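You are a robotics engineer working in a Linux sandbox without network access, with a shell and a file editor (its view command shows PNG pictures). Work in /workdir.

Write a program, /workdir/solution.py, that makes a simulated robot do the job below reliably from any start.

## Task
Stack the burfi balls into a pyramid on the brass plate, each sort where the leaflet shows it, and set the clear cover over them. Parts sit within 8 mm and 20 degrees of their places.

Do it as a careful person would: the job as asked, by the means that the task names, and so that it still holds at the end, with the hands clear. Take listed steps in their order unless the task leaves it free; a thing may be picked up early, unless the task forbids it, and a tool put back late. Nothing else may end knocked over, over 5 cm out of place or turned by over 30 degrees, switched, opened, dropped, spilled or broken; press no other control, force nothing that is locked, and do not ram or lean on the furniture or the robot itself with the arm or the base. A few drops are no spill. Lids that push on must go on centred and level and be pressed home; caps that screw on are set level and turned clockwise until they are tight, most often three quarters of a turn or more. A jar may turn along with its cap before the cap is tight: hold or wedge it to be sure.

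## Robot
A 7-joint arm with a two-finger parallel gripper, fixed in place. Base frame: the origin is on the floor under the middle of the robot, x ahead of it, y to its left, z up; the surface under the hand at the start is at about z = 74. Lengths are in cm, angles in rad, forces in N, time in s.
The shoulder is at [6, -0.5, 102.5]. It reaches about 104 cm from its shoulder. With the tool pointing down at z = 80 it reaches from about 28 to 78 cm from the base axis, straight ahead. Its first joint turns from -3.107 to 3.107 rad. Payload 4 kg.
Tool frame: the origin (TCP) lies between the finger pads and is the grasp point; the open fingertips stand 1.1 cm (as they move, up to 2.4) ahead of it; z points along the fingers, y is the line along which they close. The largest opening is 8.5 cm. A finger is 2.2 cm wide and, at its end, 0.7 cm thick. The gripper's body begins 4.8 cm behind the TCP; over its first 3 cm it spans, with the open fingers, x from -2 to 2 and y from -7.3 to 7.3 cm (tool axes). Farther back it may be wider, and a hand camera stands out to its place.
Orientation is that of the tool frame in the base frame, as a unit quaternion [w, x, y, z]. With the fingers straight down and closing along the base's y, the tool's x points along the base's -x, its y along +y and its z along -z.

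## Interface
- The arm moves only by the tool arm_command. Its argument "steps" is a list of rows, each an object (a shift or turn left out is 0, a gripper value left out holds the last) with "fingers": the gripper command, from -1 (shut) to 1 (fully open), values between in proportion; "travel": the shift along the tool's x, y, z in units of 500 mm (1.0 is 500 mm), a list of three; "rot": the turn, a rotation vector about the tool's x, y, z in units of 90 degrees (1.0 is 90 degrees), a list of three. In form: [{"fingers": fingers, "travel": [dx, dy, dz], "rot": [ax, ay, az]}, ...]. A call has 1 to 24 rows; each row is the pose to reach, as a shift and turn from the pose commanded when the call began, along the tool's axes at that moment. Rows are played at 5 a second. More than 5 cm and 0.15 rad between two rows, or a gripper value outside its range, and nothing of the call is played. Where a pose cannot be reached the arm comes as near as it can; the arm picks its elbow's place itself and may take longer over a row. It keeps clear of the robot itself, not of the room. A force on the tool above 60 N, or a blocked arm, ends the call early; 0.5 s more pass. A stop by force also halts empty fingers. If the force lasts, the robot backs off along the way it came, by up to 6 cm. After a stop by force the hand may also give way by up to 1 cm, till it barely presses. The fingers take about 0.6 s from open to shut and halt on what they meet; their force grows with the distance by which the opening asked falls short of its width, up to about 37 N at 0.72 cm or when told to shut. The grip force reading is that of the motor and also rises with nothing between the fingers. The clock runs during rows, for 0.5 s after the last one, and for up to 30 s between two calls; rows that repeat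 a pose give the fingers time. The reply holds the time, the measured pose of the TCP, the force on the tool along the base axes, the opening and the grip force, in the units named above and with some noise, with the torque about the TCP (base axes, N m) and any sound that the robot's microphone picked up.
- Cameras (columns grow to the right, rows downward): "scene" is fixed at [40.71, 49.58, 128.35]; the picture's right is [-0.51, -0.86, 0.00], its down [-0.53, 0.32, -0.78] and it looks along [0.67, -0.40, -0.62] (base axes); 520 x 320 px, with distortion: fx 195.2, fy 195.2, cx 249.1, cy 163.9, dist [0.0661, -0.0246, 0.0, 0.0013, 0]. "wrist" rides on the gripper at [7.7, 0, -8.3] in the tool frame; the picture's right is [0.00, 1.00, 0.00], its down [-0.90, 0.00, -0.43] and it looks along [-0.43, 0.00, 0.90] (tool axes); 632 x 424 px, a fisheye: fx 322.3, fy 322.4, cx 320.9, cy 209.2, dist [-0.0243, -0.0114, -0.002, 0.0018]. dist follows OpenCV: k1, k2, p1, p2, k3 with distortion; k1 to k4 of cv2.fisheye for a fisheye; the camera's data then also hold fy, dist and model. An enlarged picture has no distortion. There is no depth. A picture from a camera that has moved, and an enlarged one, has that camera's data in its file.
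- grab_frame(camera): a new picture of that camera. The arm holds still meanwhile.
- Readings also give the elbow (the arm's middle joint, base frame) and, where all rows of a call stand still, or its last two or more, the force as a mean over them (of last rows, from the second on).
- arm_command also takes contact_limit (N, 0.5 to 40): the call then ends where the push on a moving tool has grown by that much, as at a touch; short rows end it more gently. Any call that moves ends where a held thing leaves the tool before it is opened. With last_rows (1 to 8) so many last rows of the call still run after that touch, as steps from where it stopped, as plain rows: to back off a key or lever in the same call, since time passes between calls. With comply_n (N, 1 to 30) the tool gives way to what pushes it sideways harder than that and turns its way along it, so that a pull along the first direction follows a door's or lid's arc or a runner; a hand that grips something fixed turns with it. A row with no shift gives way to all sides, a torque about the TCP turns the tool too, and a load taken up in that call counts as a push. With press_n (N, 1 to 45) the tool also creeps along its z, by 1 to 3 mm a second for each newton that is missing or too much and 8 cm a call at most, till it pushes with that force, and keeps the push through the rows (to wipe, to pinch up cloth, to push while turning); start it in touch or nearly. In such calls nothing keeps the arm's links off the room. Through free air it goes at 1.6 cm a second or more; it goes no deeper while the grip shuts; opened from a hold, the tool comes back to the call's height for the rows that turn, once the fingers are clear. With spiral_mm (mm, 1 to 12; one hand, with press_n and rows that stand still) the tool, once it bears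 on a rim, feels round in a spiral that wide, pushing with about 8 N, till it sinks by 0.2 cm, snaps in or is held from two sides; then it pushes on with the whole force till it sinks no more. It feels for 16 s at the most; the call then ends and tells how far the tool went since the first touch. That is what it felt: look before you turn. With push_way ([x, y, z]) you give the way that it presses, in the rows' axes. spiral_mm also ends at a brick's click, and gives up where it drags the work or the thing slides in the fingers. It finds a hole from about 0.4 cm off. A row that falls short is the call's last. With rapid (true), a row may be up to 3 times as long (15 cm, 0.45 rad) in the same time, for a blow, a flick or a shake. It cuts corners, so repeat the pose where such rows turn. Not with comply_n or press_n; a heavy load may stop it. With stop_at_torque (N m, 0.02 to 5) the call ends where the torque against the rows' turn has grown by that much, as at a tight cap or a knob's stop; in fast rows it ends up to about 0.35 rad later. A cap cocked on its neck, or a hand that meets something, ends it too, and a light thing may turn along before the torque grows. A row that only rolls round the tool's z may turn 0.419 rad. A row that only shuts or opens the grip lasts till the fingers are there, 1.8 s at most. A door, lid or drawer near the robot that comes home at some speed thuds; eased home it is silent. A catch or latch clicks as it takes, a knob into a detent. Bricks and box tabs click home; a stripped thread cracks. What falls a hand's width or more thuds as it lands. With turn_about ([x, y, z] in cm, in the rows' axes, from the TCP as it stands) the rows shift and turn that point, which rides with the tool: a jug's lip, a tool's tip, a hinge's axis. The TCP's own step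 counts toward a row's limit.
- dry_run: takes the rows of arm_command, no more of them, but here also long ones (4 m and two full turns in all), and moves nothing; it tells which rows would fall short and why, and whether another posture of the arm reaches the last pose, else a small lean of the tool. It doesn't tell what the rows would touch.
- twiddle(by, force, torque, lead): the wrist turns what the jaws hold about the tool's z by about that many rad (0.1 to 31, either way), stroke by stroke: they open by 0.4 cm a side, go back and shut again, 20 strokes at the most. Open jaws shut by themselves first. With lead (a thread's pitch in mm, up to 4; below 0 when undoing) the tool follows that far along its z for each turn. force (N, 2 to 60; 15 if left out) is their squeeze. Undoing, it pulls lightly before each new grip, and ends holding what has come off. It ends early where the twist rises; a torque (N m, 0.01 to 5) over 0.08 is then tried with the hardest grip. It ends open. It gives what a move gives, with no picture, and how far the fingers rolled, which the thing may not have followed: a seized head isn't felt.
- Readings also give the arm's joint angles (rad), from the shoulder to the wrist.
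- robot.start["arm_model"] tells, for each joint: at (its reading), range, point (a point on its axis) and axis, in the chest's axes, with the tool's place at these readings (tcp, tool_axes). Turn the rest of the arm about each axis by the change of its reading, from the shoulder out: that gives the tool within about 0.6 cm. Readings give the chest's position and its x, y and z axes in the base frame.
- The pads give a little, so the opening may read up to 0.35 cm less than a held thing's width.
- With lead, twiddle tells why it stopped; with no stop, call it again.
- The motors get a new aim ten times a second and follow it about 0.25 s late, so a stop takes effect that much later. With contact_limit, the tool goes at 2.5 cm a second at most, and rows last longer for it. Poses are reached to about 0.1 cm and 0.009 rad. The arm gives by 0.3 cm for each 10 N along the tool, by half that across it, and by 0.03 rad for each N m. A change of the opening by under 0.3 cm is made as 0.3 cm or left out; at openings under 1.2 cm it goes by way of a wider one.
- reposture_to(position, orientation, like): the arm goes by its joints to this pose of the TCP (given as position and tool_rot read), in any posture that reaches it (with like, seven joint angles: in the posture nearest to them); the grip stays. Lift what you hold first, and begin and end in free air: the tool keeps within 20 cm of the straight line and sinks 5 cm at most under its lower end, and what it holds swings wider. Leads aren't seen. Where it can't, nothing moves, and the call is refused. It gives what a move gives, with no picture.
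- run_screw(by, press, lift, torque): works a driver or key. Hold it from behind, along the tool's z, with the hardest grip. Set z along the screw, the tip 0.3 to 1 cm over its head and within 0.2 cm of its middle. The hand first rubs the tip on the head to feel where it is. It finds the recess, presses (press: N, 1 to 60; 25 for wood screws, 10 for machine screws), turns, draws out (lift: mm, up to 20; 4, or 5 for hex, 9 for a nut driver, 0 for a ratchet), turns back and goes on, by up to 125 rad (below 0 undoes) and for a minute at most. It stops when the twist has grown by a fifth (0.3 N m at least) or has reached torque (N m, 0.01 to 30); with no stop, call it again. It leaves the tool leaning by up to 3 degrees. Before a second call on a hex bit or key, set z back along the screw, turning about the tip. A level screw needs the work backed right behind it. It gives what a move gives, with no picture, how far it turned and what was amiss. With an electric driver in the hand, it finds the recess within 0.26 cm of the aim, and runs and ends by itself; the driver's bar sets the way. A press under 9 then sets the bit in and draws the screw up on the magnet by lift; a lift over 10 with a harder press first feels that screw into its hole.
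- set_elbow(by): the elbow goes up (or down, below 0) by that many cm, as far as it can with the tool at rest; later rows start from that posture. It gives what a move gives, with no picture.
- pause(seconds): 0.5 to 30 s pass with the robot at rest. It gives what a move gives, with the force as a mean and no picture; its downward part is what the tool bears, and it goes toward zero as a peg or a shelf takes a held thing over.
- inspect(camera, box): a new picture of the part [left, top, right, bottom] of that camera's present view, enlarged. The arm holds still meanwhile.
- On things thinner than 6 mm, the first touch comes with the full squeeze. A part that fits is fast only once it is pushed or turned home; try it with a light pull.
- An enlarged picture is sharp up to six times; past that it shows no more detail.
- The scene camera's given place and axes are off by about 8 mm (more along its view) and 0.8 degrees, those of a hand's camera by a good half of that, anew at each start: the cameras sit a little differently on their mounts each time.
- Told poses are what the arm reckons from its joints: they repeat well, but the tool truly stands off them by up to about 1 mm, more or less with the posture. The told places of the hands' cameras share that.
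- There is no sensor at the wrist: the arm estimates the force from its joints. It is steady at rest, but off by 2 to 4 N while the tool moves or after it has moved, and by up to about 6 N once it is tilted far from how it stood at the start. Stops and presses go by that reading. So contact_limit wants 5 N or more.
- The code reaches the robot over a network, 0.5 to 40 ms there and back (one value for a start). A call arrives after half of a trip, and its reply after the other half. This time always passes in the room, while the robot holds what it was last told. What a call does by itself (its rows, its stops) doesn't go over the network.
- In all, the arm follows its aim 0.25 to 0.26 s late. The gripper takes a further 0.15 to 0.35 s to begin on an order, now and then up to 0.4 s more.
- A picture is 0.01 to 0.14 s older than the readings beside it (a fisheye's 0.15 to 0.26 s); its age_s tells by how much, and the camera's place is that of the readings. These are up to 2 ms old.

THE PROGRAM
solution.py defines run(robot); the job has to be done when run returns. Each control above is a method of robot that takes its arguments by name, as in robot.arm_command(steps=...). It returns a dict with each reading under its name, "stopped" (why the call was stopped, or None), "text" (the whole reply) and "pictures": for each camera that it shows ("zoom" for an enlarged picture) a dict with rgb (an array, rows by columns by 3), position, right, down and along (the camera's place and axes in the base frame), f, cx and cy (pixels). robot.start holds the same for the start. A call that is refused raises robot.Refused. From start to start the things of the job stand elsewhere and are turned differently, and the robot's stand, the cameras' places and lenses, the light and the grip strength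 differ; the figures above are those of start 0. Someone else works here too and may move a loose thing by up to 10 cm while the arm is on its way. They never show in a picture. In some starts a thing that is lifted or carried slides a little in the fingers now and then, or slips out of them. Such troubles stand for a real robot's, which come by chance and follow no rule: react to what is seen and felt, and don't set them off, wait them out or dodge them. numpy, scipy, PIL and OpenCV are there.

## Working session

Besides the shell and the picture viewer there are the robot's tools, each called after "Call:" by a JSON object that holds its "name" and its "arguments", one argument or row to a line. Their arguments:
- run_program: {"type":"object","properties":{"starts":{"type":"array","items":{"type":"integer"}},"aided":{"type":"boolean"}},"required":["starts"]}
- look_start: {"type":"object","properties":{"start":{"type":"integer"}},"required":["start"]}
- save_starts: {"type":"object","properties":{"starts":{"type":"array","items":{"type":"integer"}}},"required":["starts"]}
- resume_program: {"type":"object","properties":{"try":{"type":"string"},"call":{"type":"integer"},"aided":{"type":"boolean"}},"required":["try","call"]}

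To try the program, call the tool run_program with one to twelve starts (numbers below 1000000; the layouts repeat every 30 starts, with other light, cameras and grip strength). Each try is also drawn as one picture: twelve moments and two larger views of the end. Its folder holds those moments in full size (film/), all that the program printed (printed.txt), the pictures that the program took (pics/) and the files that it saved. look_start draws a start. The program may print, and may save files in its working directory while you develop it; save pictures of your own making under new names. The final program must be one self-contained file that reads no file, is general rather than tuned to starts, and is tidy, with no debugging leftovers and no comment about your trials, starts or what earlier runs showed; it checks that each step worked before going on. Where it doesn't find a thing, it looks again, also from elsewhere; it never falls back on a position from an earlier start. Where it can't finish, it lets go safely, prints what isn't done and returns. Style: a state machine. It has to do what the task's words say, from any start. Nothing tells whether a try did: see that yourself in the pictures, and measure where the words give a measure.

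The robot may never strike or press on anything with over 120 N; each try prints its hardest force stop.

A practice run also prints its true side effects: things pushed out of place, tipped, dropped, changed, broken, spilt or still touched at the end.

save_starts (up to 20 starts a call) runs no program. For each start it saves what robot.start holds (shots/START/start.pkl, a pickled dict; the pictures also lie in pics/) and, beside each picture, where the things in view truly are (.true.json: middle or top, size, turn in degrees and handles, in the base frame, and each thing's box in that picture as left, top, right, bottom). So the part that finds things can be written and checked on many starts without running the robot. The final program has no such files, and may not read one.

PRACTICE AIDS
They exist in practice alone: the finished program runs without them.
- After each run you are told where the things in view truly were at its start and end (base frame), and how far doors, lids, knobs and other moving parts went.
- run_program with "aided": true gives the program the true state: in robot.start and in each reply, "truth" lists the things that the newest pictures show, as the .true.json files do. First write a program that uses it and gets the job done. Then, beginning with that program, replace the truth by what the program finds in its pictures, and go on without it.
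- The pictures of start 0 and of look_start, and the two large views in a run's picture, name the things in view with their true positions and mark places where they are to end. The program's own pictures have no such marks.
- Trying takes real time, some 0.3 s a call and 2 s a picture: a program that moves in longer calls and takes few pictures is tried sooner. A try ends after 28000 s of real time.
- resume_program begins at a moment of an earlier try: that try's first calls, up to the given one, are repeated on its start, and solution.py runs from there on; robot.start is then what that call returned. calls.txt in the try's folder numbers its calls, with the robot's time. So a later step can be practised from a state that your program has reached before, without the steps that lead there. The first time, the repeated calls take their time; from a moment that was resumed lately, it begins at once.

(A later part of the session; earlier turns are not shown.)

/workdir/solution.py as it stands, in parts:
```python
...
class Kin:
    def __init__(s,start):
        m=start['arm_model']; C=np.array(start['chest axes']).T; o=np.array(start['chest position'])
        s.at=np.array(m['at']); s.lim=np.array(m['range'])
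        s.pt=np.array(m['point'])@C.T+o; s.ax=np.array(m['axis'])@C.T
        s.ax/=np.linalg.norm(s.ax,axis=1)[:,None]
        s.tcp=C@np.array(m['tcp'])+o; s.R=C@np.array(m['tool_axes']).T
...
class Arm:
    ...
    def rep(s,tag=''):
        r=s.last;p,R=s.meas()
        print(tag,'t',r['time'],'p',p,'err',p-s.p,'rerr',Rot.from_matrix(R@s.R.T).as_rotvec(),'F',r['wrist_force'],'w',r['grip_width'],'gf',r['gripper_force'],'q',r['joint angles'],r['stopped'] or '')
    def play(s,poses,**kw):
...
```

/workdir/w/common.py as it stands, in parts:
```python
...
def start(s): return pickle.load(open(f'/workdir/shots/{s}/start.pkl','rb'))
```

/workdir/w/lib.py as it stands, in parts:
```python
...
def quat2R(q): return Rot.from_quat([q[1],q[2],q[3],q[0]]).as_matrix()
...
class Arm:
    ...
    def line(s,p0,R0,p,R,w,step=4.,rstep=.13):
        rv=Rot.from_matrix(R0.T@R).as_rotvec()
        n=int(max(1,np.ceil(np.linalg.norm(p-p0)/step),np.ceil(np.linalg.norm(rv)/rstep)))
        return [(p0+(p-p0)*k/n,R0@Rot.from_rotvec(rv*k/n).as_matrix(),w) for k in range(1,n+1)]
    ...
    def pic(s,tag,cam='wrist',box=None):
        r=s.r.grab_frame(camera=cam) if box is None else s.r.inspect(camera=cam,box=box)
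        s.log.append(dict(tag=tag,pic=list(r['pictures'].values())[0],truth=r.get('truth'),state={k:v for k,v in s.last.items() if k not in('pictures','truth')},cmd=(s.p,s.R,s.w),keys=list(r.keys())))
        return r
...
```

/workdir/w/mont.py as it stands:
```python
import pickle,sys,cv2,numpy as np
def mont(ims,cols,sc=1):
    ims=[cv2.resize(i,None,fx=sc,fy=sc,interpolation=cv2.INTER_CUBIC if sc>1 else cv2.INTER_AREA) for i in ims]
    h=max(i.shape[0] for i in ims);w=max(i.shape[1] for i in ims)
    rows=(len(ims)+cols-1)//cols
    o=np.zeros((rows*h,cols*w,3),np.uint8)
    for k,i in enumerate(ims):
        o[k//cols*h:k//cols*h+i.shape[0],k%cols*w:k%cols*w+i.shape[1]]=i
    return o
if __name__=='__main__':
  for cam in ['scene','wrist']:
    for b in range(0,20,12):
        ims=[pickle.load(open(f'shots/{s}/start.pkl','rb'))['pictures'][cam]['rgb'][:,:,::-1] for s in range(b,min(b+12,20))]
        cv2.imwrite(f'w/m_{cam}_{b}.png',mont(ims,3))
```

View /workdir/w/a.png

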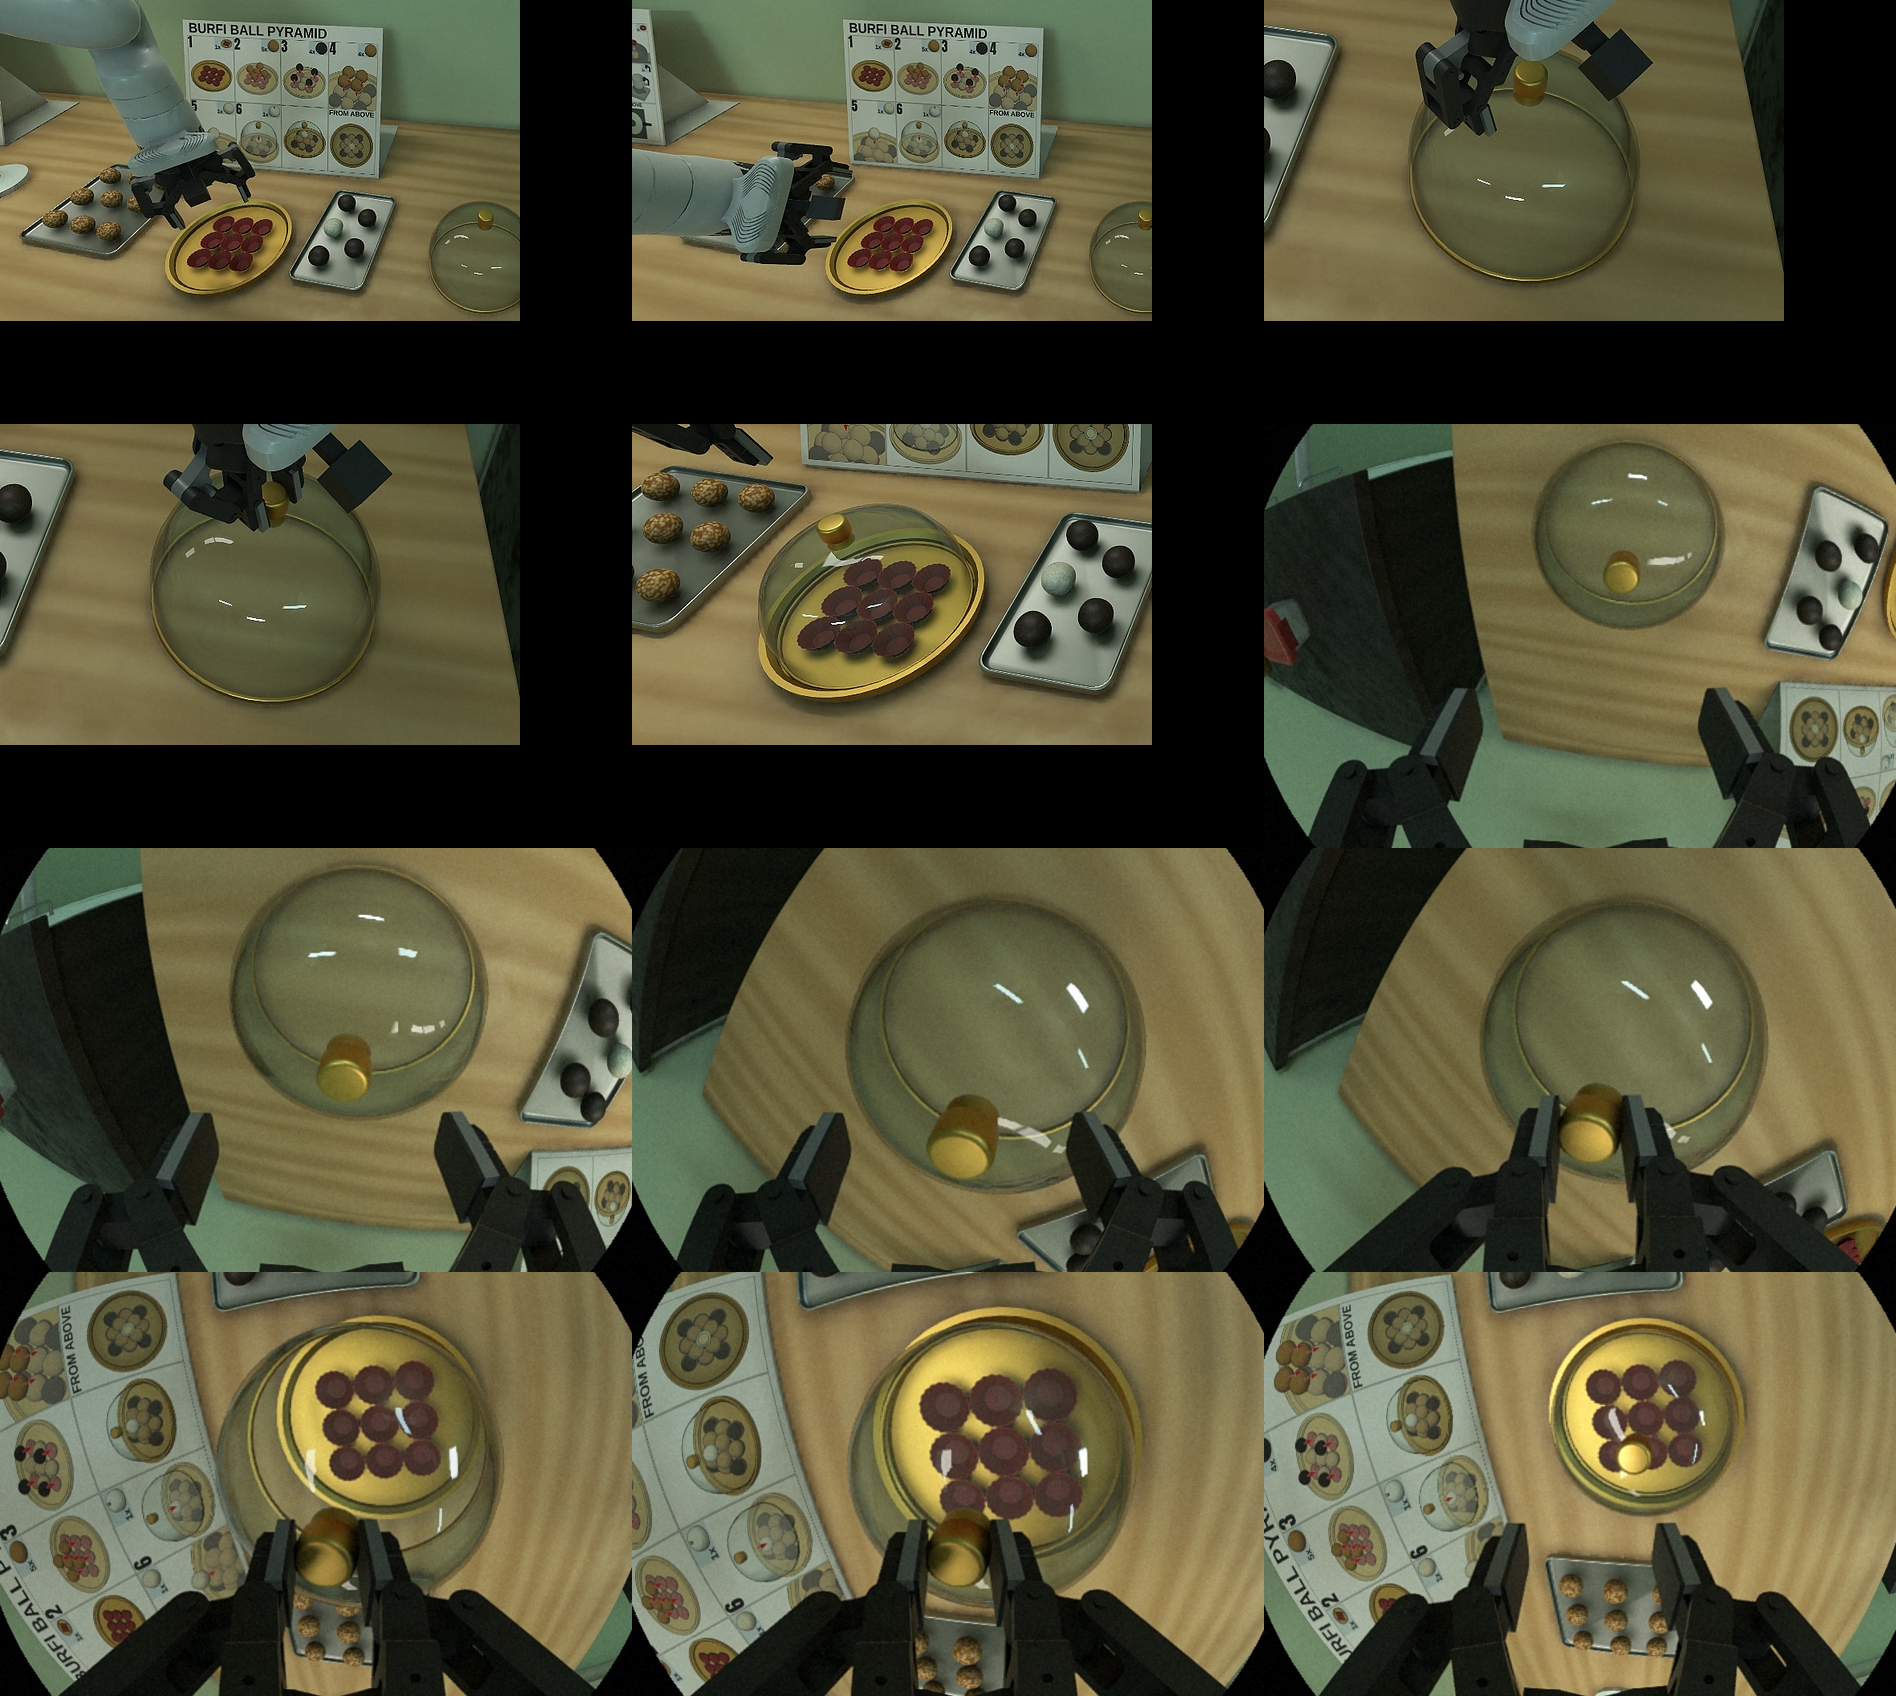

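View /workdir/w/b.png

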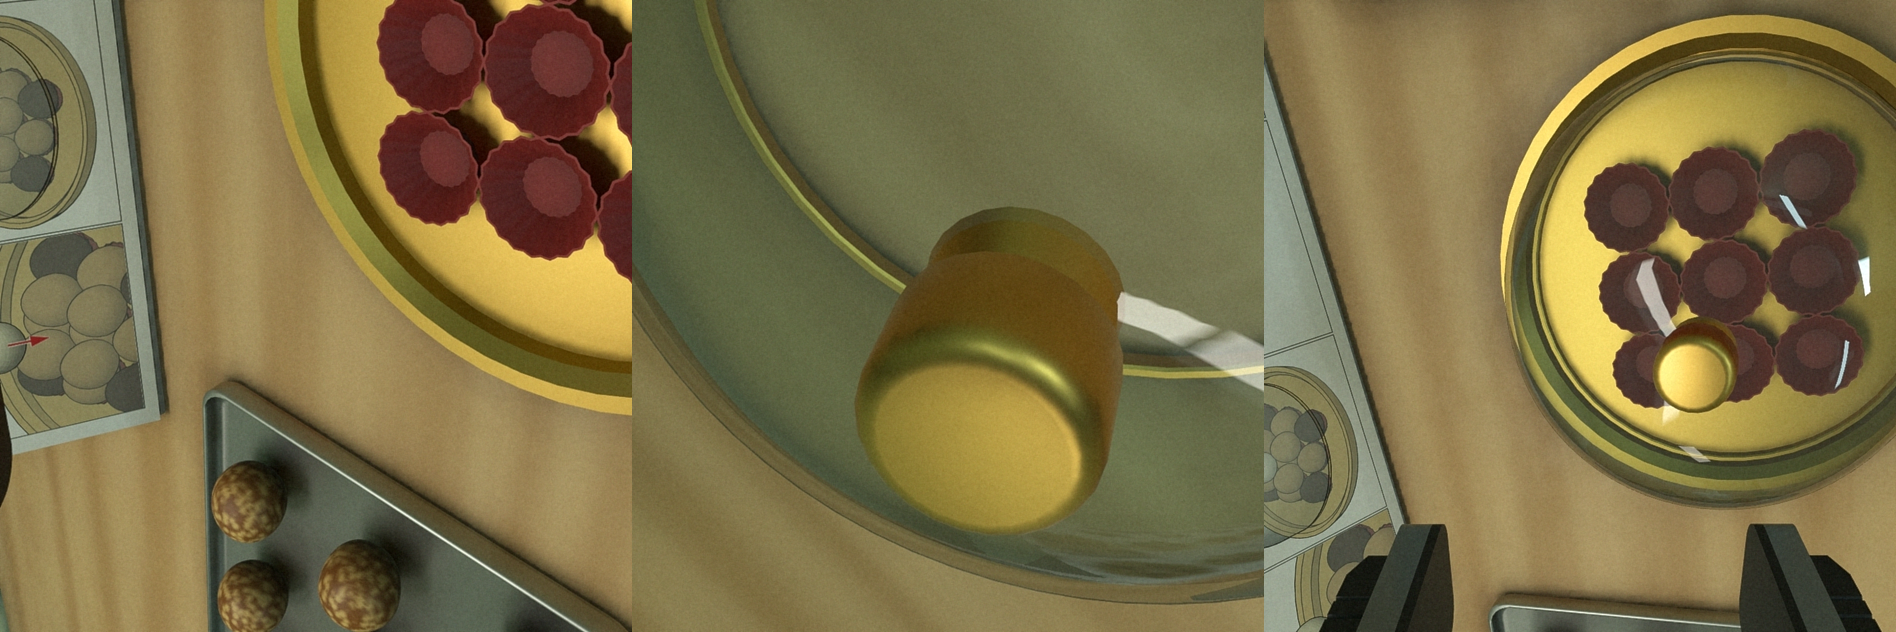

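```bash
cd /workdir; cat > w/view.py <<'E'
import numpy as np, cv2
from scipy.spatial.transform import Rotation as Rot
from scipy.optimize import least_squares
from scipy.ndimage import map_coordinates
np.set_printoptions(precision=3,suppress=True,linewidth=200)
class V:
    def __init__(s,pic,m=np.zeros(6)):
        s.pic=pic;s.rgb=pic['rgb'].astype(np.float32);s.set(m)
    def set(s,m):
        p=s.pic;A=np.array([p['right'],p['down'],p['along']]).T
        u,_,vt=np.linalg.svd(A);A=u@vt
        s.o=p['position']+A@m[:3];s.A=A@Rot.from_rotvec(m[3:6]).as_matrix();return s
    def proj(s,X):
        p=s.pic;c=(np.asarray(X)-s.o)@s.A
        if p.get('model')=='fisheye':
            r=np.hypot(c[...,0],c[...,1])+1e-9;t=np.arctan2(r,c[...,2]);k=p['dist'];t2=t*t
            g=t*(1+t2*(k[0]+t2*(k[1]+t2*(k[2]+t2*k[3]))))/r
        elif p.get('model')=='radial':
            k=p['dist'];r2=(c[...,0]**2+c[...,1]**2)/c[...,2]**2
            g=(1+k[0]*r2+k[1]*r2*r2)/c[...,2]
        else: g=1/c[...,2]
        return np.stack([p['cx']+p['f']*g*c[...,0],p['cy']+p.get('fy',p['f'])*g*c[...,1]],-1)
    def ray(s,uv):
        p=s.pic;uv=np.asarray(uv,float);x=(uv[...,0]-p['cx'])/p['f'];y=(uv[...,1]-p['cy'])/p.get('fy',p['f'])
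        if p.get('model')=='fisheye':
            td=np.hypot(x,y)+1e-9;t=td.copy();k=p['dist']
            for _ in range(8):
                t2=t*t;t=td/(1+t2*(k[0]+t2*(k[1]+t2*(k[2]+t2*k[3]))))
            d=np.stack([x/td*np.sin(t),y/td*np.sin(t),np.cos(t)],-1)
        else:
            d=np.stack([x,y,np.ones_like(x)],-1);d/=np.linalg.norm(d,axis=-1,keepdims=True)
        return d@s.A.T
    def at(s,uv,z):
        d=s.ray(uv);return s.o+d*((z-s.o[2])/d[...,2])[...,None]
    def samp(s,img,X):
        uv=s.proj(X).astype(np.float32);sh=uv.shape[:-1]
        uv=uv.reshape(-1,sh[-1],2)
        o=cv2.remap(img,uv[...,0],uv[...,1],cv2.INTER_LINEAR)
        return o.reshape(sh+img.shape[2:])
    def top(s,c,z,half,px,img=None):
        g=np.arange(-half,half+1e-6,px);X=np.stack(np.broadcast_arrays(c[0]-g[:,None],c[1]-g[None,:],z),-1)
        return s.samp(s.rgb if img is None else img,X)
E
cat > w/cal.py <<'E'
import sys,pickle;sys.path.insert(0,'w')
from view import *
from mont import mont
from lib import quat2R
L=pickle.load(open('runs/005_start2/log.pkl','rb'))
for l in L[:9]:
    R=l['cmd'][1];Rm=quat2R(l['state']['tool_rot']);p=l['pic']
    print(Rm.T@(p['position']-l['state']['position']),Rm.T@p['along'],Rm.T@p['right'])
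vs=[V(L[i]['pic']) for i in list(range(9))+[11]]
x=np.r_[np.zeros(6),57.9,-7.6,np.radians(2),3.4,1.7,75.5]
G=np.array([(i,j) for i in(-1,0,1) for j in(-1,0,1)],float)
ang=np.radians(np.arange(0,360,3))
def cups(x):
    c,s=np.cos(x[8]),np.sin(x[8]);return x[6:8]+G@np.array([[c,s],[-s,c]])*x[9]
for it in range(5):
    obs=[]
    for v in vs:
        v.set(x[:6]);red=v.rgb[...,0]-1.25*v.rgb[...,1]
        C=cups(x);w=[.9,.5,.3,.3,.3][it];rr=x[10]+np.linspace(-w,w,31)
        for k,c in enumerate(C):
            u=np.c_[np.cos(ang),np.sin(ang)]
            P=c+u[:,None]*rr[None,:,None];X=np.dstack([P,np.full(P.shape[:2],x[11])])
            ok=np.sort(np.linalg.norm(P[:,-1,None]-C,axis=-1),1)
            oth=np.delete(np.linalg.norm(P[:,-1,None]-C,axis=-1),k,1).min(1)>x[10]+.2
            pr=v.samp(red,X);lo=pr[:,-4:].mean(1);hi=pr[:,:6].mean(1)
            f=np.clip((pr-lo[:,None])/(hi-lo+1e-6)[:,None],0,1).mean(1)
            good=oth&(hi-lo>20)
            e=c+u*(rr[0]+f*2*w)[:,None]
            obs.append((v,k,v.proj(np.c_[e,np.full(len(e),x[11])])[good]))
    def res(y):
        C=cups(y);o=[]
        for v in vs:v.set(y[:6])
        for v,k,uv in obs:o.append(np.linalg.norm(v.at(uv,y[11])[:,:2]-C[k],axis=1)-y[10])
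        return np.r_[np.concatenate(o),(y[11]-75.5)*.3]
    r=least_squares(res,x,loss='soft_l1',f_scale=.05,x_scale=[1,1,1,.03,.03,.03,1,1,.1,1,1,1]);x=r.x
    print(x,np.degrees(x[3:6]),np.degrees(x[8]),r.fun.std())
pickle.dump(x,open('w/x2.pkl','wb'))
cv2.imwrite('w/a.png',mont([v.set(x[:6]).top(x[6:8],75.5,11,.04)[...,::-1].astype(np.uint8) for v in [vs[0],vs[1],vs[3],vs[5],vs[8],vs[9]]],3))
E
python3 w/cal.py
```

```text
[ 7.616  0.007 -8.386] [-0.432  0.003  0.902] [ 0.001  1.    -0.002]
[ 7.602  0.021 -8.346] [-0.432  0.002  0.902] [ 0.001  1.    -0.002]
[ 7.66   0.056 -8.35 ] [-0.431  0.002  0.902] [ 0.001  1.    -0.002]
[ 7.714  0.073 -8.394] [-0.428  0.001  0.904] [-0.001  1.    -0.001]
[ 7.701  0.051 -8.37 ] [-0.43   0.001  0.903] [-0.001  1.    -0.001]
[ 7.763 -0.04  -8.404] [-0.428 -0.001  0.904] [0.002 1.    0.002]
[ 7.72  -0.068 -8.37 ] [-0.429  0.     0.903] [0.002 1.    0.001]
[ 7.643 -0.054 -8.354] [-0.431 -0.001  0.902] [0.    1.    0.002]
[ 7.665 -0.069 -8.354] [-0.431 -0.003  0.902] [-0.002  1.     0.002]
[-0.236  0.163  0.206  0.004  0.002 -0.003 57.977 -7.635  0.043  3.582  1.78  75.548] [ 0.226  0.118 -0.151] 2.4407201407528127 0.04070369890909934
[-0.257  0.217  0.309  0.007  0.002 -0.002 57.999 -7.627  0.042  3.572  1.77  75.55 ] [ 0.381  0.136 -0.103] 2.434073358059532 0.028273840565142934
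[-0.256  0.199  0.287  0.006  0.002 -0.002 58.001 -7.627  0.043  3.576  1.766 75.543] [ 0.346  0.138 -0.12 ] 2.4505070746424216 0.023956485853322915
[-0.256  0.199  0.287  0.006  0.002 -0.002 58.002 -7.627  0.043  3.577  1.766 75.544] [ 0.346  0.138 -0.124] 2.4540256086759427 0.024019733198486853
[-0.256  0.199  0.288  0.006  0.002 -0.002 58.002 -7.627  0.043  3.577  1.765 75.544] [ 0.346  0.139 -0.125] 2.454815849726718 0.024023176096584914
```

View /workdir/w/a.png

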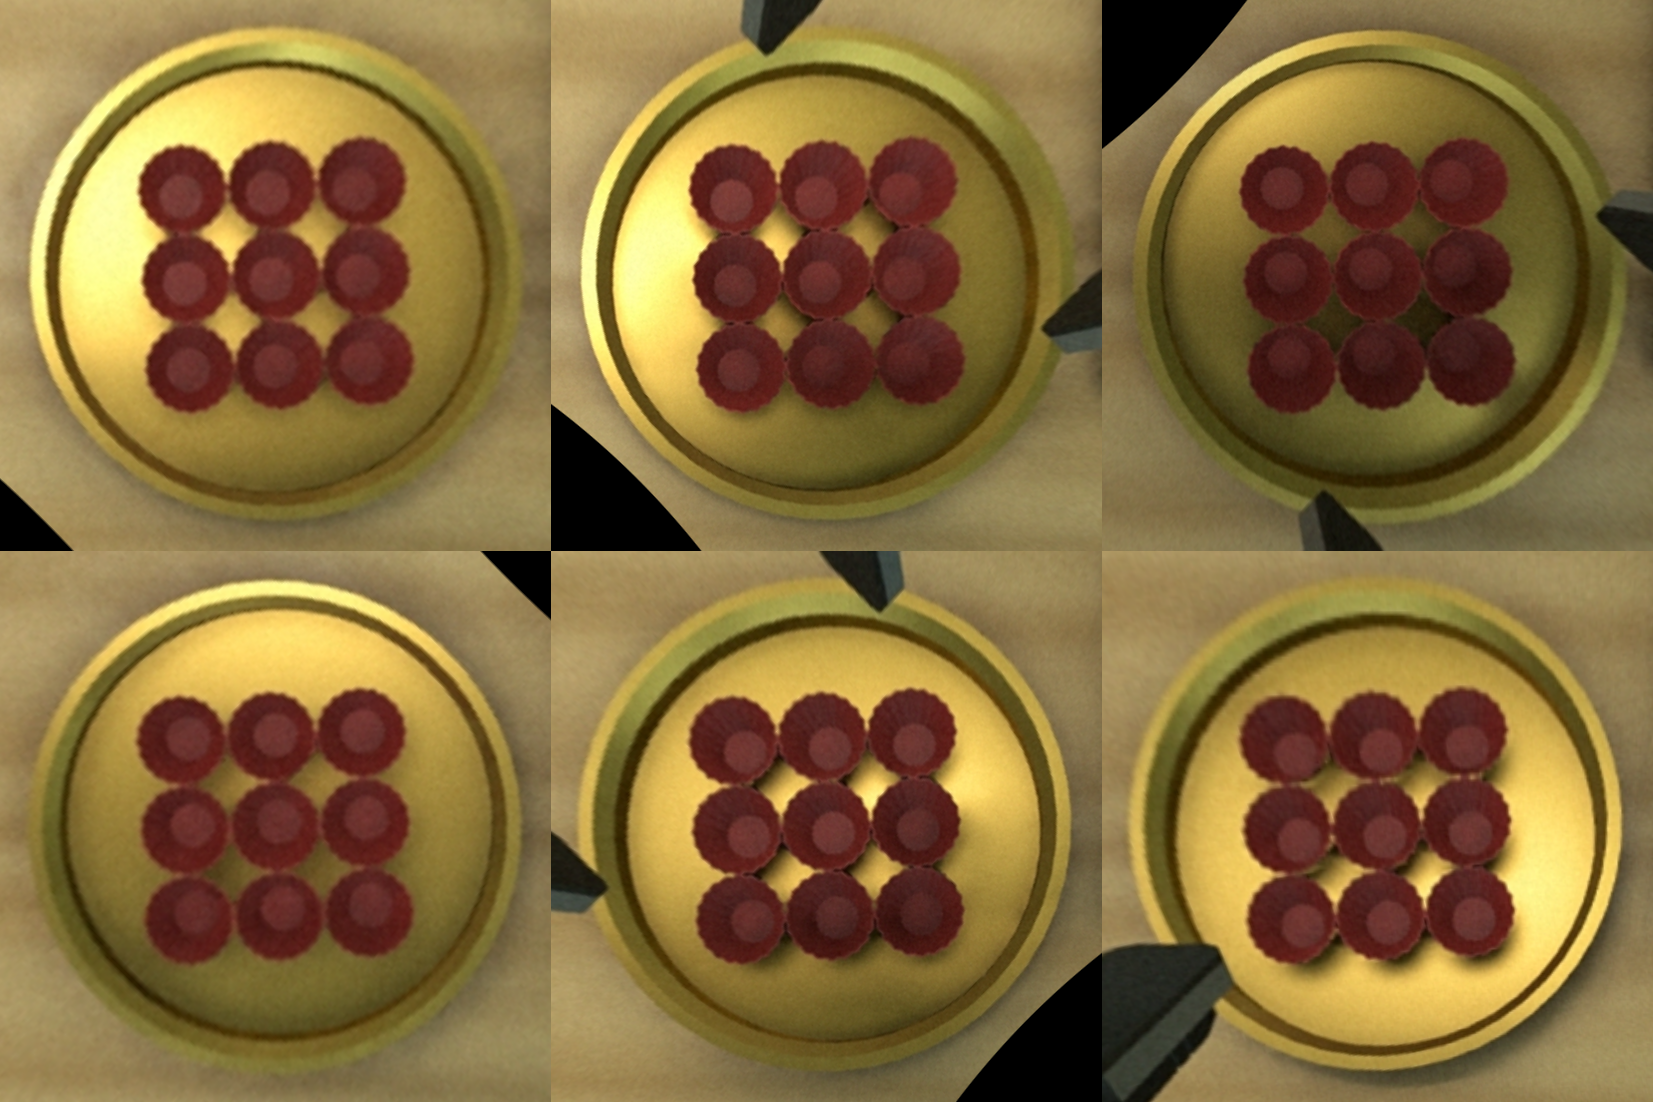

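```bash
cd /workdir; cat > w/top.py <<'E'
import sys;sys.path.insert(0,'w')
from view import *;from common import *;from mont import mont
ims=[]
for s in range(20):
    v=V(start(s)['pictures']['scene'])
    gx=np.arange(110,20,-.3);gy=np.arange(70,-70,-.3)
    X=np.stack(np.broadcast_arrays(gx[:,None],gy[None,:],74.),-1)
    im=np.ascontiguousarray(np.clip(v.samp(v.rgb,X)*1.3,0,255)[...,::-1].astype(np.uint8))
    for x in range(30,110,10): cv2.line(im,(0,int((110-x)/.3)),(8,int((110-x)/.3)),(0,255,255)); cv2.putText(im,str(x),(10,int((110-x)/.3)+4),0,.35,(0,255,255))
    cv2.putText(im,str(s),(400,25),0,.8,(255,255,0),2)
    ims.append(im)
cv2.imwrite('w/a.png',mont(ims,4))
E
python3 w/top.py
```

```text
(no output)
```

View /workdir/w/a.png

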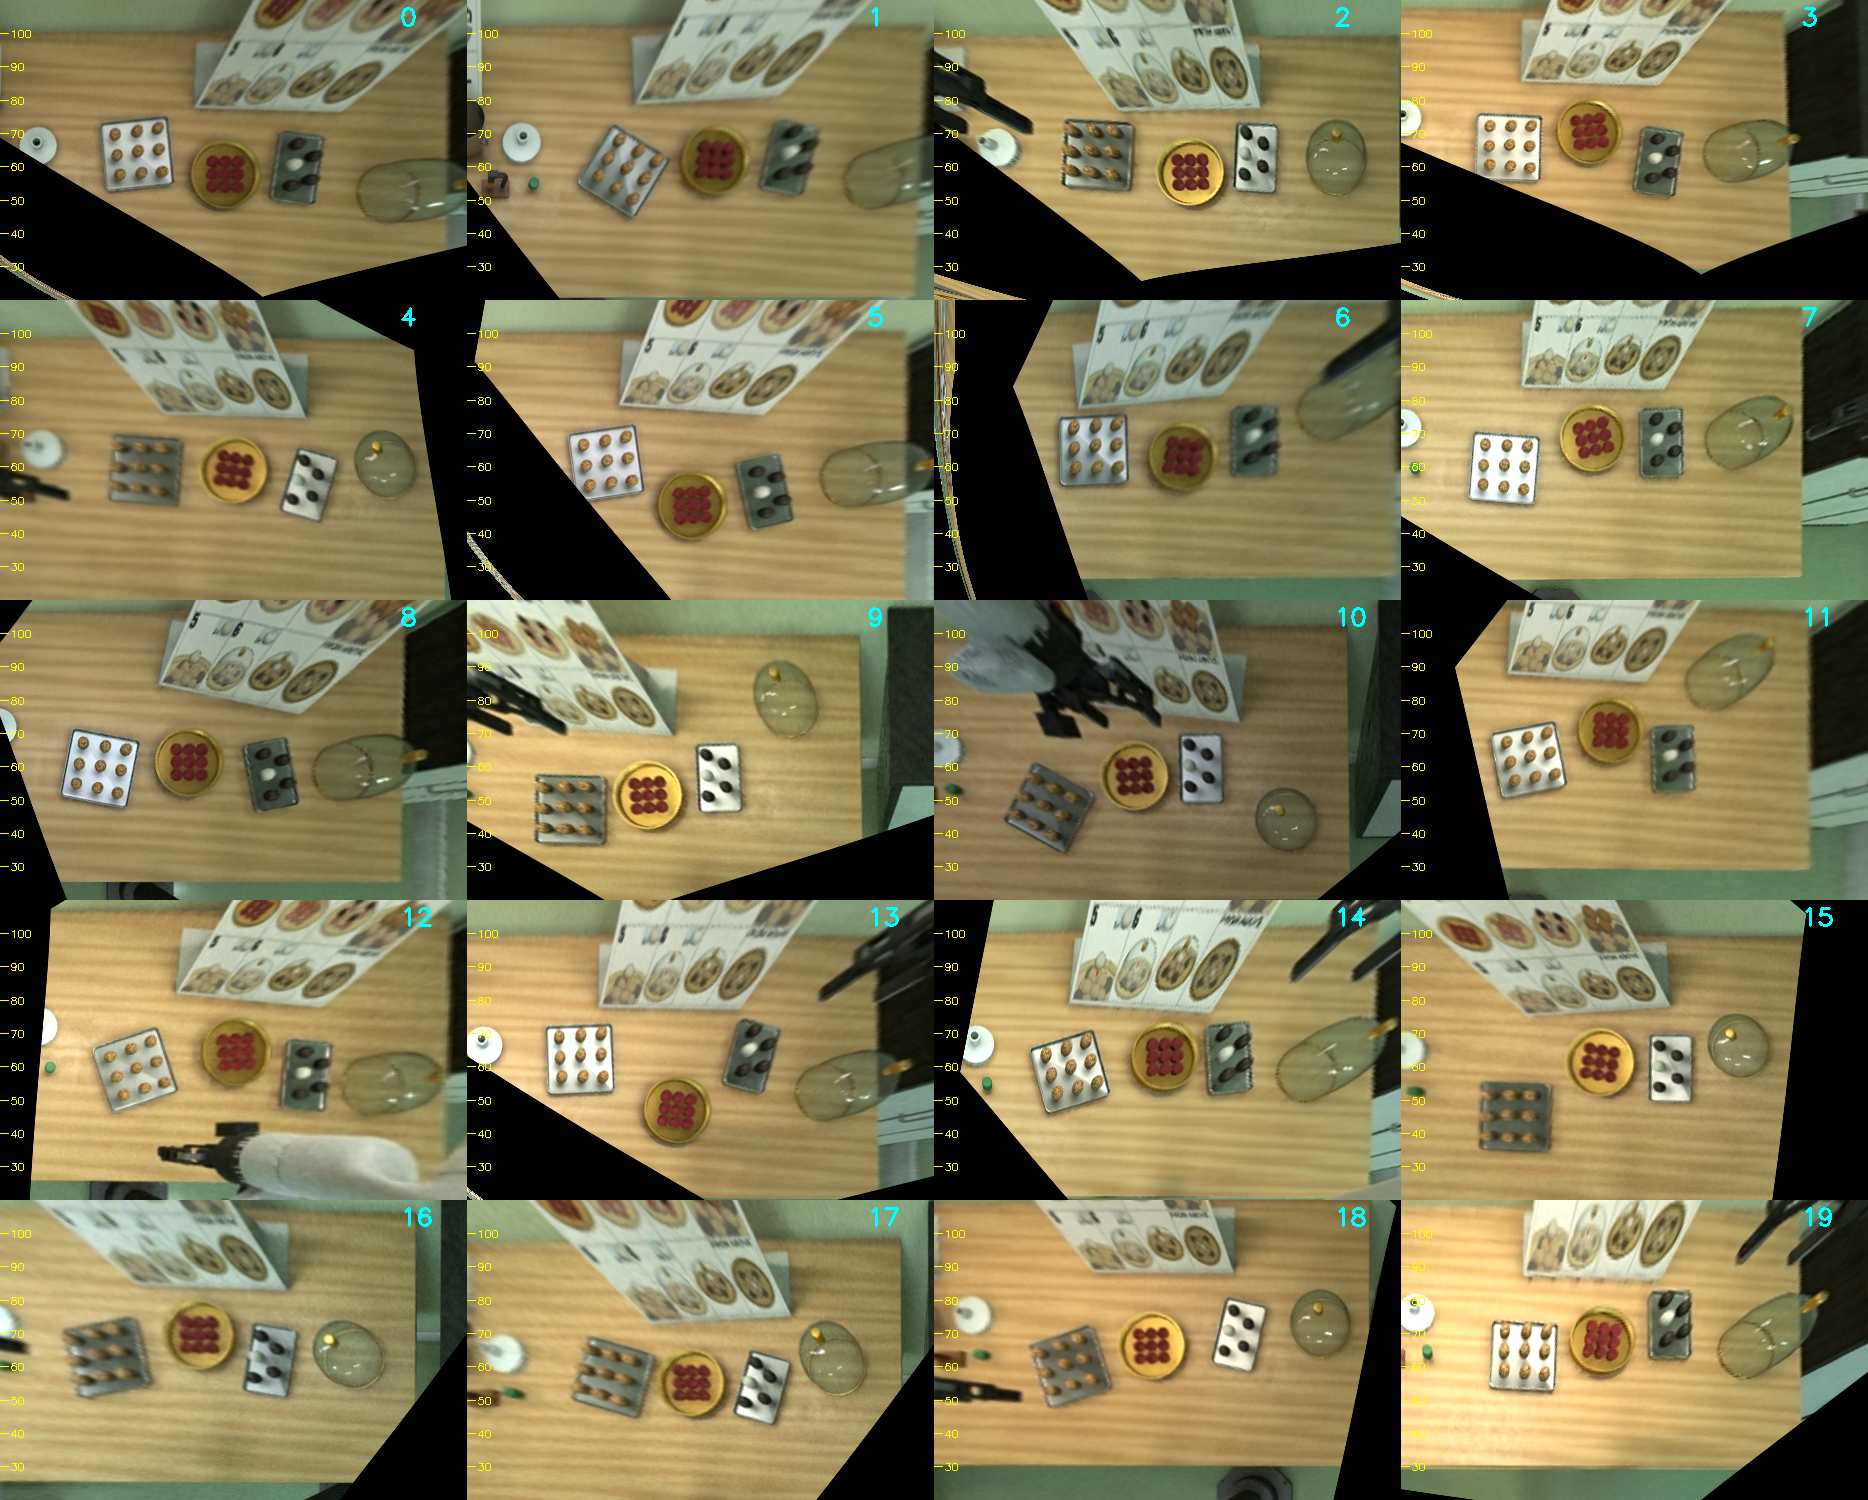

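```bash
cd /workdir; cat > w/aided.py <<'E'
import pickle
from collections import namedtuple
import numpy as np
from scipy.spatial.transform import Rotation
np.set_printoptions(precision=2,suppress=True,linewidth=200)
TABLE=74.0; RADIUS=1.6; PITCH=3.59; REST=TABLE+2.0
RISE=np.sqrt(4*RADIUS**2-PITCH**2/2)
UP=np.array([0,0,1.])
SLOTS=([('peanut',i,j,0) for i,j in [(0,0),(1,0),(-1,0),(0,1),(0,-1)]]
      +[('sesame',i,j,0) for i,j in [(1,1),(1,-1),(-1,1),(-1,-1)]]
      +[('peanut',i,j,1) for i,j in [(.5,.5),(-.5,-.5),(.5,-.5),(-.5,.5)]]+[('coconut',0,0,2)])
class Pose(namedtuple('Pose','pos yaw lean')):
    @property
    def rot(self):
        c,s=np.cos(self.yaw),np.sin(self.yaw)
        return Rotation.from_rotvec([self.lean[1],-self.lean[0],0]).as_matrix()@np.array([[c,s,0],[s,-c,0],[0,0,-1.]])
    def shifted(self,by): return self._replace(pos=self.pos+by)
def tip(gap): return 1.1-4.4+np.sqrt(5.75**2-(3.7-(8.5-gap)/2)**2)
class Arm:
    def __init__(self,robot):
        self.robot=robot; self.reply=robot.start; self.gap=8.5; self.yaw=np.pi
        m=robot.start['arm_model']; o=np.array(robot.start['chest position'])
        self.shoulder=o+m['point'][0]*np.array([1,1,0])
    @property
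    def pose(self):
        w,x,y,z=self.reply['tool_rot']; R=Rotation.from_quat([x,y,z,w]).as_matrix()
        d=R[:,2]; lean=d[:2]/np.sinc(np.arccos(min(1,-d[2]))/np.pi)
        X=Rotation.from_rotvec([-lean[1],lean[0],0]).apply(R[:,0])
        yaw=self.yaw+(np.arctan2(X[1],X[0])-self.yaw+np.pi)%(2*np.pi)-np.pi
        return Pose(np.array(self.reply['position'],float),yaw,lean)
    def bearing(self,p): return np.arctan2(p[1]-self.shoulder[1],p[0]-self.shoulder[0])
    def lean_for(self,p):
        d=p-self.shoulder; r=np.hypot(d[0],d[1]); t=np.linspace(0,.9,91)
        ok=np.hypot(r-31*np.sin(t),d[2]+31*np.cos(t))<72
        return d[:2]/r*t[np.argmax(ok) if ok.any() else -1]
    def facing(self,p,turn): 
        p=np.array(p,float); return Pose(p,self.bearing(p)+turn,self.lean_for(p))
    def move(self,*goals,gap=None,speed=18.,hold=1,**kw):
        self.gap=self.gap if gap is None else gap
        way=np.array([np.r_[g.pos,g.yaw,g.lean] for g in (self.pose,)+goals])
        d=np.diff(way,axis=0)
        cost=np.maximum(np.linalg.norm(d[:,:3],axis=1)/(speed/5),(abs(d[:,3])+np.linalg.norm(d[:,4:],axis=1))/.125)+1e-6
        path=[]
        for a,b,c in zip(way,way[1:],cost):
            n=int(np.ceil(c))+(2 if c>1.5 else 0)
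            v=np.ones(n); 
            if c>1.5: v[[0,-1]]=.4
            path+=[a+(b-a)*f for f in np.cumsum(v)/v.sum()]
        path+=[path[-1]]*hold
        base=self.pose
        for i in range(0,len(path),24):
            ps=[Pose(x[:3],x[3],x[4:]) for x in path[i:i+24]]; B=base.rot
            rows=[dict(fingers=self.gap/4.25-1,travel=(B.T@(p.pos-base.pos)/50).tolist(),rot=(Rotation.from_matrix(B.T@p.rot).as_rotvec()/(np.pi/2)).tolist()) for p in ps]
            self.reply=self.robot.arm_command(steps=rows,**kw); base=ps[-1]; self.yaw=base.yaw
            if self.reply['stopped']:
                print('  STOP',self.reply['time'],self.reply['stopped'],self.pose.pos,self.reply['wrist_force'],self.reply['grip_width']); return False
        e=np.linalg.norm(self.pose.pos-goals[-1].pos)
        if e>.2: print('  OFF',e,self.reply['text'])
        return True
    def grip(self,gap):
        self.gap=gap
        self.reply=self.robot.arm_command(steps=[dict(fingers=gap/4.25-1)]*3)
        if self.reply['stopped']: print('  STOP grip',self.reply['stopped'])
        return self.reply['grip_width']
    def unfold(self,pose):
        q=Rotation.from_matrix(pose.rot).as_quat(); b=self.bearing(pose.pos)
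        self.reply=self.robot.reposture_to(position=pose.pos.tolist(),orientation=[q[3],q[0],q[1],q[2]],like=[b,.3,0,1.5,0,1.3,pose.yaw-b]); self.yaw=pose.yaw
def pad_points(gap):
    x,y,z=np.meshgrid(np.linspace(-1.1,1.1,9),gap/2+np.array([0,.25,.5,.75]),tip(3.2)-np.array([0,.3,.6,1,1.5]))
    P=np.c_[x.ravel(),y.ravel(),z.ravel()]
    return np.vstack([P,P*[1,-1,1]])
def room(P,balls,plate):
    d=P[...,2]-(TABLE+1.4 if plate else TABLE+1.2)
    for b in balls:
        e=P-b; e[...,2]=np.maximum(e[...,2],0)
        d=np.minimum(d,np.linalg.norm(e,axis=-1)-RADIUS)
    return d.min(-1)
def slot_place(pl,k):
    _,i,j,l=SLOTS[k]; c,s=np.cos(pl[2]),np.sin(pl[2])
    return np.array([pl[0]+PITCH*(c*i-s*j),pl[1]+PITCH*(s*i+c*j),REST+RISE*l])
def plan_release(arm,place,balls,holds):
    lean=arm.lean_for(place+UP*9); b=arm.bearing(place); best=None
    pts=np.vstack([pad_points(3.2),pad_points(3.9)])
    near=[x for x in balls if np.linalg.norm(x-place)<6]
    drops=np.arange(.1,2,.05)
    for turn in np.radians(np.arange(-15,166,3)):
        R=Pose(place,b+turn,lean).rot
        for h in holds:
            P=place+(pts-h)@R.T
            side=room(P+UP*.3,[x for x in near if x[2]>place[2]-1],True) 
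            ok=room(P[None]+drops[:,None,None]*UP,near,True)>.12
            drop=drops[np.argmax(ok)] if ok.any() else 9
            side=min([np.hypot(*(P-x).T[:2]).min()-RADIUS for x in near if x[2]>place[2]-1],default=1)
            cost=drop+2*max(0,.45-side)+.6*abs(h[0])+.05*abs(turn-2.1)
            if best is None or cost<best[0]: best=(cost,Pose(place+UP*drop-R@h,b+turn,lean),h,drop,side)
    print('  release',np.degrees(best[1].yaw-b).round(),best[2],round(best[3],2),round(best[4],2))
    return best[1],best[2]
def plan_grasp(arm,ball,balls,hold,want):
    lean=arm.lean_for(ball+UP*9); b=arm.bearing(ball); best=None
    pts=pad_points(4.3)
    for turn in np.radians(np.arange(90,161,5)):
        p=Pose(ball,b+turn,lean); p=p.shifted(-p.rot@hold)
        r=room(p.pos+pts@p.rot.T,[x for x in balls if .5<np.linalg.norm(x-ball)<8],False)
        cost=3*max(0,.1-r)+.1*abs(p.yaw-want)
        if best is None or cost<best[0]: best=(cost,p,r)
    print('  grasp',np.degrees(best[1].yaw-b).round(),'lean',np.degrees(np.linalg.norm(lean)).round(),round(best[2],2))
    return best[1]
LOG=[]
def run(robot):
    try: job(robot)
    finally: pickle.dump(LOG,open('log.pkl','wb'))
def job(robot):
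    arm=Arm(robot); W={}
    def look(tag,**kw):
        r=robot.grab_frame(camera='wrist'); T=r['truth']; T=T['things'] if isinstance(T,dict) else T
        LOG.append(dict(tag=tag,pic=r['pictures']['wrist'],truth=T,state={k:v for k,v in arm.reply.items() if k not in('pictures','truth','text')},**kw))
        for t in T:
            n=t['name'].split()[0]
            if n in('brass','clear'):
                new=np.r_[t['centre'][:2],np.radians((t['yaw']+45)%90-45)] if n=='brass' else np.array(t['centre'])
                if n in W and np.linalg.norm(new[:2]-W[n][:2])>.15 and tag[:2]!='cv': print('MOVED',n,W[n],new,tag,arm.reply['time'])
                W[n]=new
        return [(t['name'].split()[0],np.array(t['centre'])) for t in T if 'ball' in t['name']]
    arm.unfold(arm.facing([48,0,104],1.6))
    seen=[]
    def survey():
        seen.clear()
        for y in (-28,5,35):
            arm.move(arm.facing([57,y,100],2.7),gap=8.5,hold=2)
            for s,p in look('survey'):
                if all(np.linalg.norm(p-q)>1 for _,q in seen): seen.append((s,p))
    survey()
    for turn,z in [(2.8,95),(2.8,84),(1.3,84),(-.2,84),(1.3,92)]:
        arm.move(arm.facing([*W['brass'][:2],z],turn),hold=2); look('cal')
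    k=0;fails=0
    while k<14 and fails<6:
        sort=SLOTS[k][0]; done=[slot_place(W['brass'],i) for i in range(k)]
        free=[p for s,p in seen if s==sort and all(np.linalg.norm(p-q)>1 for q in done)]
        if not free: print('none free');fails+=1;survey();continue
        ball=min(free,key=lambda p:np.linalg.norm(p[:2]-W['brass'][:2]))
        print('slot',k,sort,ball,'t',arm.reply['time'],arm.reply['joint angles'])
        rel,hold=plan_release(arm,slot_place(W['brass'],k),done,[np.array([x,0,tip(3.2)-.65]) for x in(0,-.45,.45)])
        g=plan_grasp(arm,ball,[p for _,p in seen],hold,rel.yaw)
        arm.move(g.shifted(UP*7),gap=4.3,hold=2); B=look('hover',k=k,ball=ball)
        c=[p for s,p in B if s==sort and np.linalg.norm(p-ball)<.3]
        if not c: print('BALL MOVED',ball,B);fails+=1;survey();continue
        arm.move(g.shifted(UP*2.5),speed=12,hold=0); arm.move(g,speed=2.5,hold=2,contact_limit=6)
        B=look('at',k=k,ball=ball)
        if not [p for s,p in B if s==sort and np.linalg.norm(p-ball)<.3]:
            print('BALL MOVED LATE',ball,B);fails+=1;arm.move(g.shifted(UP*8));survey();continue
        w=arm.grip(2.6); gf=arm.reply['gripper_force']
        seen[:]=[(s,p) for s,p in seen if p is not ball]
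        def inhand(B):
            p=arm.pose; c=min([q for _,q in B],key=lambda q:np.linalg.norm(q-p.pos),default=np.zeros(3)); return p.rot.T@(c-p.pos)
        h0=inhand(look('gripped',k=k))
        over=rel.shifted(UP*6.5)
        z=max(over.pos[2],g.pos[2]+7)
        ok=arm.move(g.shifted(UP*(z-g.pos[2])),over.shifted(UP*(z-over.pos[2])),speed=12,hold=2)
        B=look('over',k=k); h=inhand(B); print('  w',w,gf,'hold',h0,h,arm.reply['grip_width'])
        if not ok or np.linalg.norm(h-hold)>1.2:
            print('LOST',B);fails+=1;arm.move(arm.pose.shifted(UP*5),gap=8.5);survey();print(seen);continue
        if np.linalg.norm(h-h0)>.15: print('SLID',h-h0)
        done=[slot_place(W['brass'],i) for i in range(k)]
        rel,_=plan_release(arm,slot_place(W['brass'],k),done,[h if np.linalg.norm(h-h0)>.15 else hold])
        ok=arm.move(rel.shifted(UP*6.5),rel.shifted(UP*2.2),speed=10,hold=2)
        B=look('near',k=k);h2=inhand(B)
        if not ok or np.linalg.norm(h2-hold)>1.2:
            print('LOST near',B);fails+=1;arm.move(arm.pose.shifted(UP*8),gap=8.5);survey();print(seen);continue
        if np.linalg.norm(h2-h)>.15: print('SLID near',h2-h)
        arm.move(rel,speed=2.5,hold=1,contact_limit=6)
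        e=arm.pose.pos-rel.pos
        arm.grip(3.9)
        arm.move(rel.shifted(UP*3),speed=6,hold=2);look('left',k=k)
        arm.move(rel.shifted(UP*8),gap=6,hold=2);B=look('after',k=k)
        errs=[min([q for _,q in B],key=lambda q:np.linalg.norm(q-p))-p for p in [slot_place(W['brass'],i) for i in range(k+1)]]
        print('  placed e',e,'err',errs[-1],'worst',np.round(np.linalg.norm(errs,axis=1),1))
        if k in(4,8,10,12,13):
            for turn in (.2,1.5,2.8):
                arm.move(arm.facing([*W['brass'][:2],90],turn),gap=8.5,hold=2); look('check',k=k)
        k+=1
    for attempt in range(3):
        cv=W['clear'].copy()
        arm.move(arm.pose.shifted(UP*(98-arm.pose.pos[2])))
        arm.move(arm.facing([min(cv[0],62),cv[1],98],1.5),gap=8.5,hold=2);look('coverfar')
        cv=W['clear'].copy(); knob=np.r_[cv[:2],TABLE+12.2]
        lean=arm.lean_for(knob+UP*5); t=np.linalg.norm(lean)
        g=Pose(knob,arm.bearing(knob),lean)
        g=g.shifted(-UP*.9-g.rot[:,2]*(tip(2.6)-(1.2-1.1*np.sin(t))/np.cos(t)))
        print('cover',cv,np.degrees(t),g.pos)
        arm.move(g.shifted(-g.rot[:,2]*7),gap=5.5,hold=2);look('coverhover')
        if np.linalg.norm(W['clear']-cv)>.2: continue
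        arm.move(g.shifted(-g.rot[:,2]*2.5),hold=0);arm.move(g,speed=2.5,hold=2,contact_limit=6);look('coverat')
        print('  w',arm.grip(0),arm.reply['gripper_force'],arm.pose.pos-g.pos);look('cvgrip')
        pl=W['brass']; 
        def at(x,y,z):
            p=np.array([x,y,0.]);b=arm.bearing(p);q=Pose(p,b,t*np.array([np.cos(b),np.sin(b)]))
            return q._replace(pos=np.array([x,y,z])-q.rot@(g.rot.T@(knob-g.pos)))
        x=min(cv[0],pl[0])-3; hi=knob[2]+9.5
        arm.move(g.shifted(UP*3),speed=8,hold=2);look('cvlift');print('  ',W['clear'],arm.pose.pos)
        ok=arm.move(at(x,cv[1],hi),speed=10,hold=2);look('cvback');print('  ',W['clear'],arm.pose.pos)
        ok=ok and arm.move(at(pl[0],pl[1],hi),speed=10,hold=2);look('cvover');print('  ',W['clear'],arm.pose.pos,W['brass'],arm.reply['joint angles'])
        if not ok: print('COVER LOST');arm.grip(8.5);continue
        pl=W['brass']
        arm.move(at(pl[0],pl[1],knob[2]+2.5),speed=6,hold=2);look('cvnear');print('  ',W['clear'])
        arm.move(at(pl[0],pl[1],knob[2]+.3),speed=2,hold=2,contact_limit=6);look('cvdown');print('  ',W['clear'],arm.reply['wrist_force'])
        arm.grip(5.5)
        p=arm.pose;arm.move(p.shifted(-p.rot[:,2]*7),speed=8,hold=2);look('cvdone');print('  ',W['clear'],W['brass'])
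        arm.move(arm.facing([pl[0],pl[1],100],1.5),gap=8.5,hold=2);look('cvdone')
        break
    print('END',arm.reply['time'])
E
cp w/aided.py solution.py
```

```text
(no output)
```

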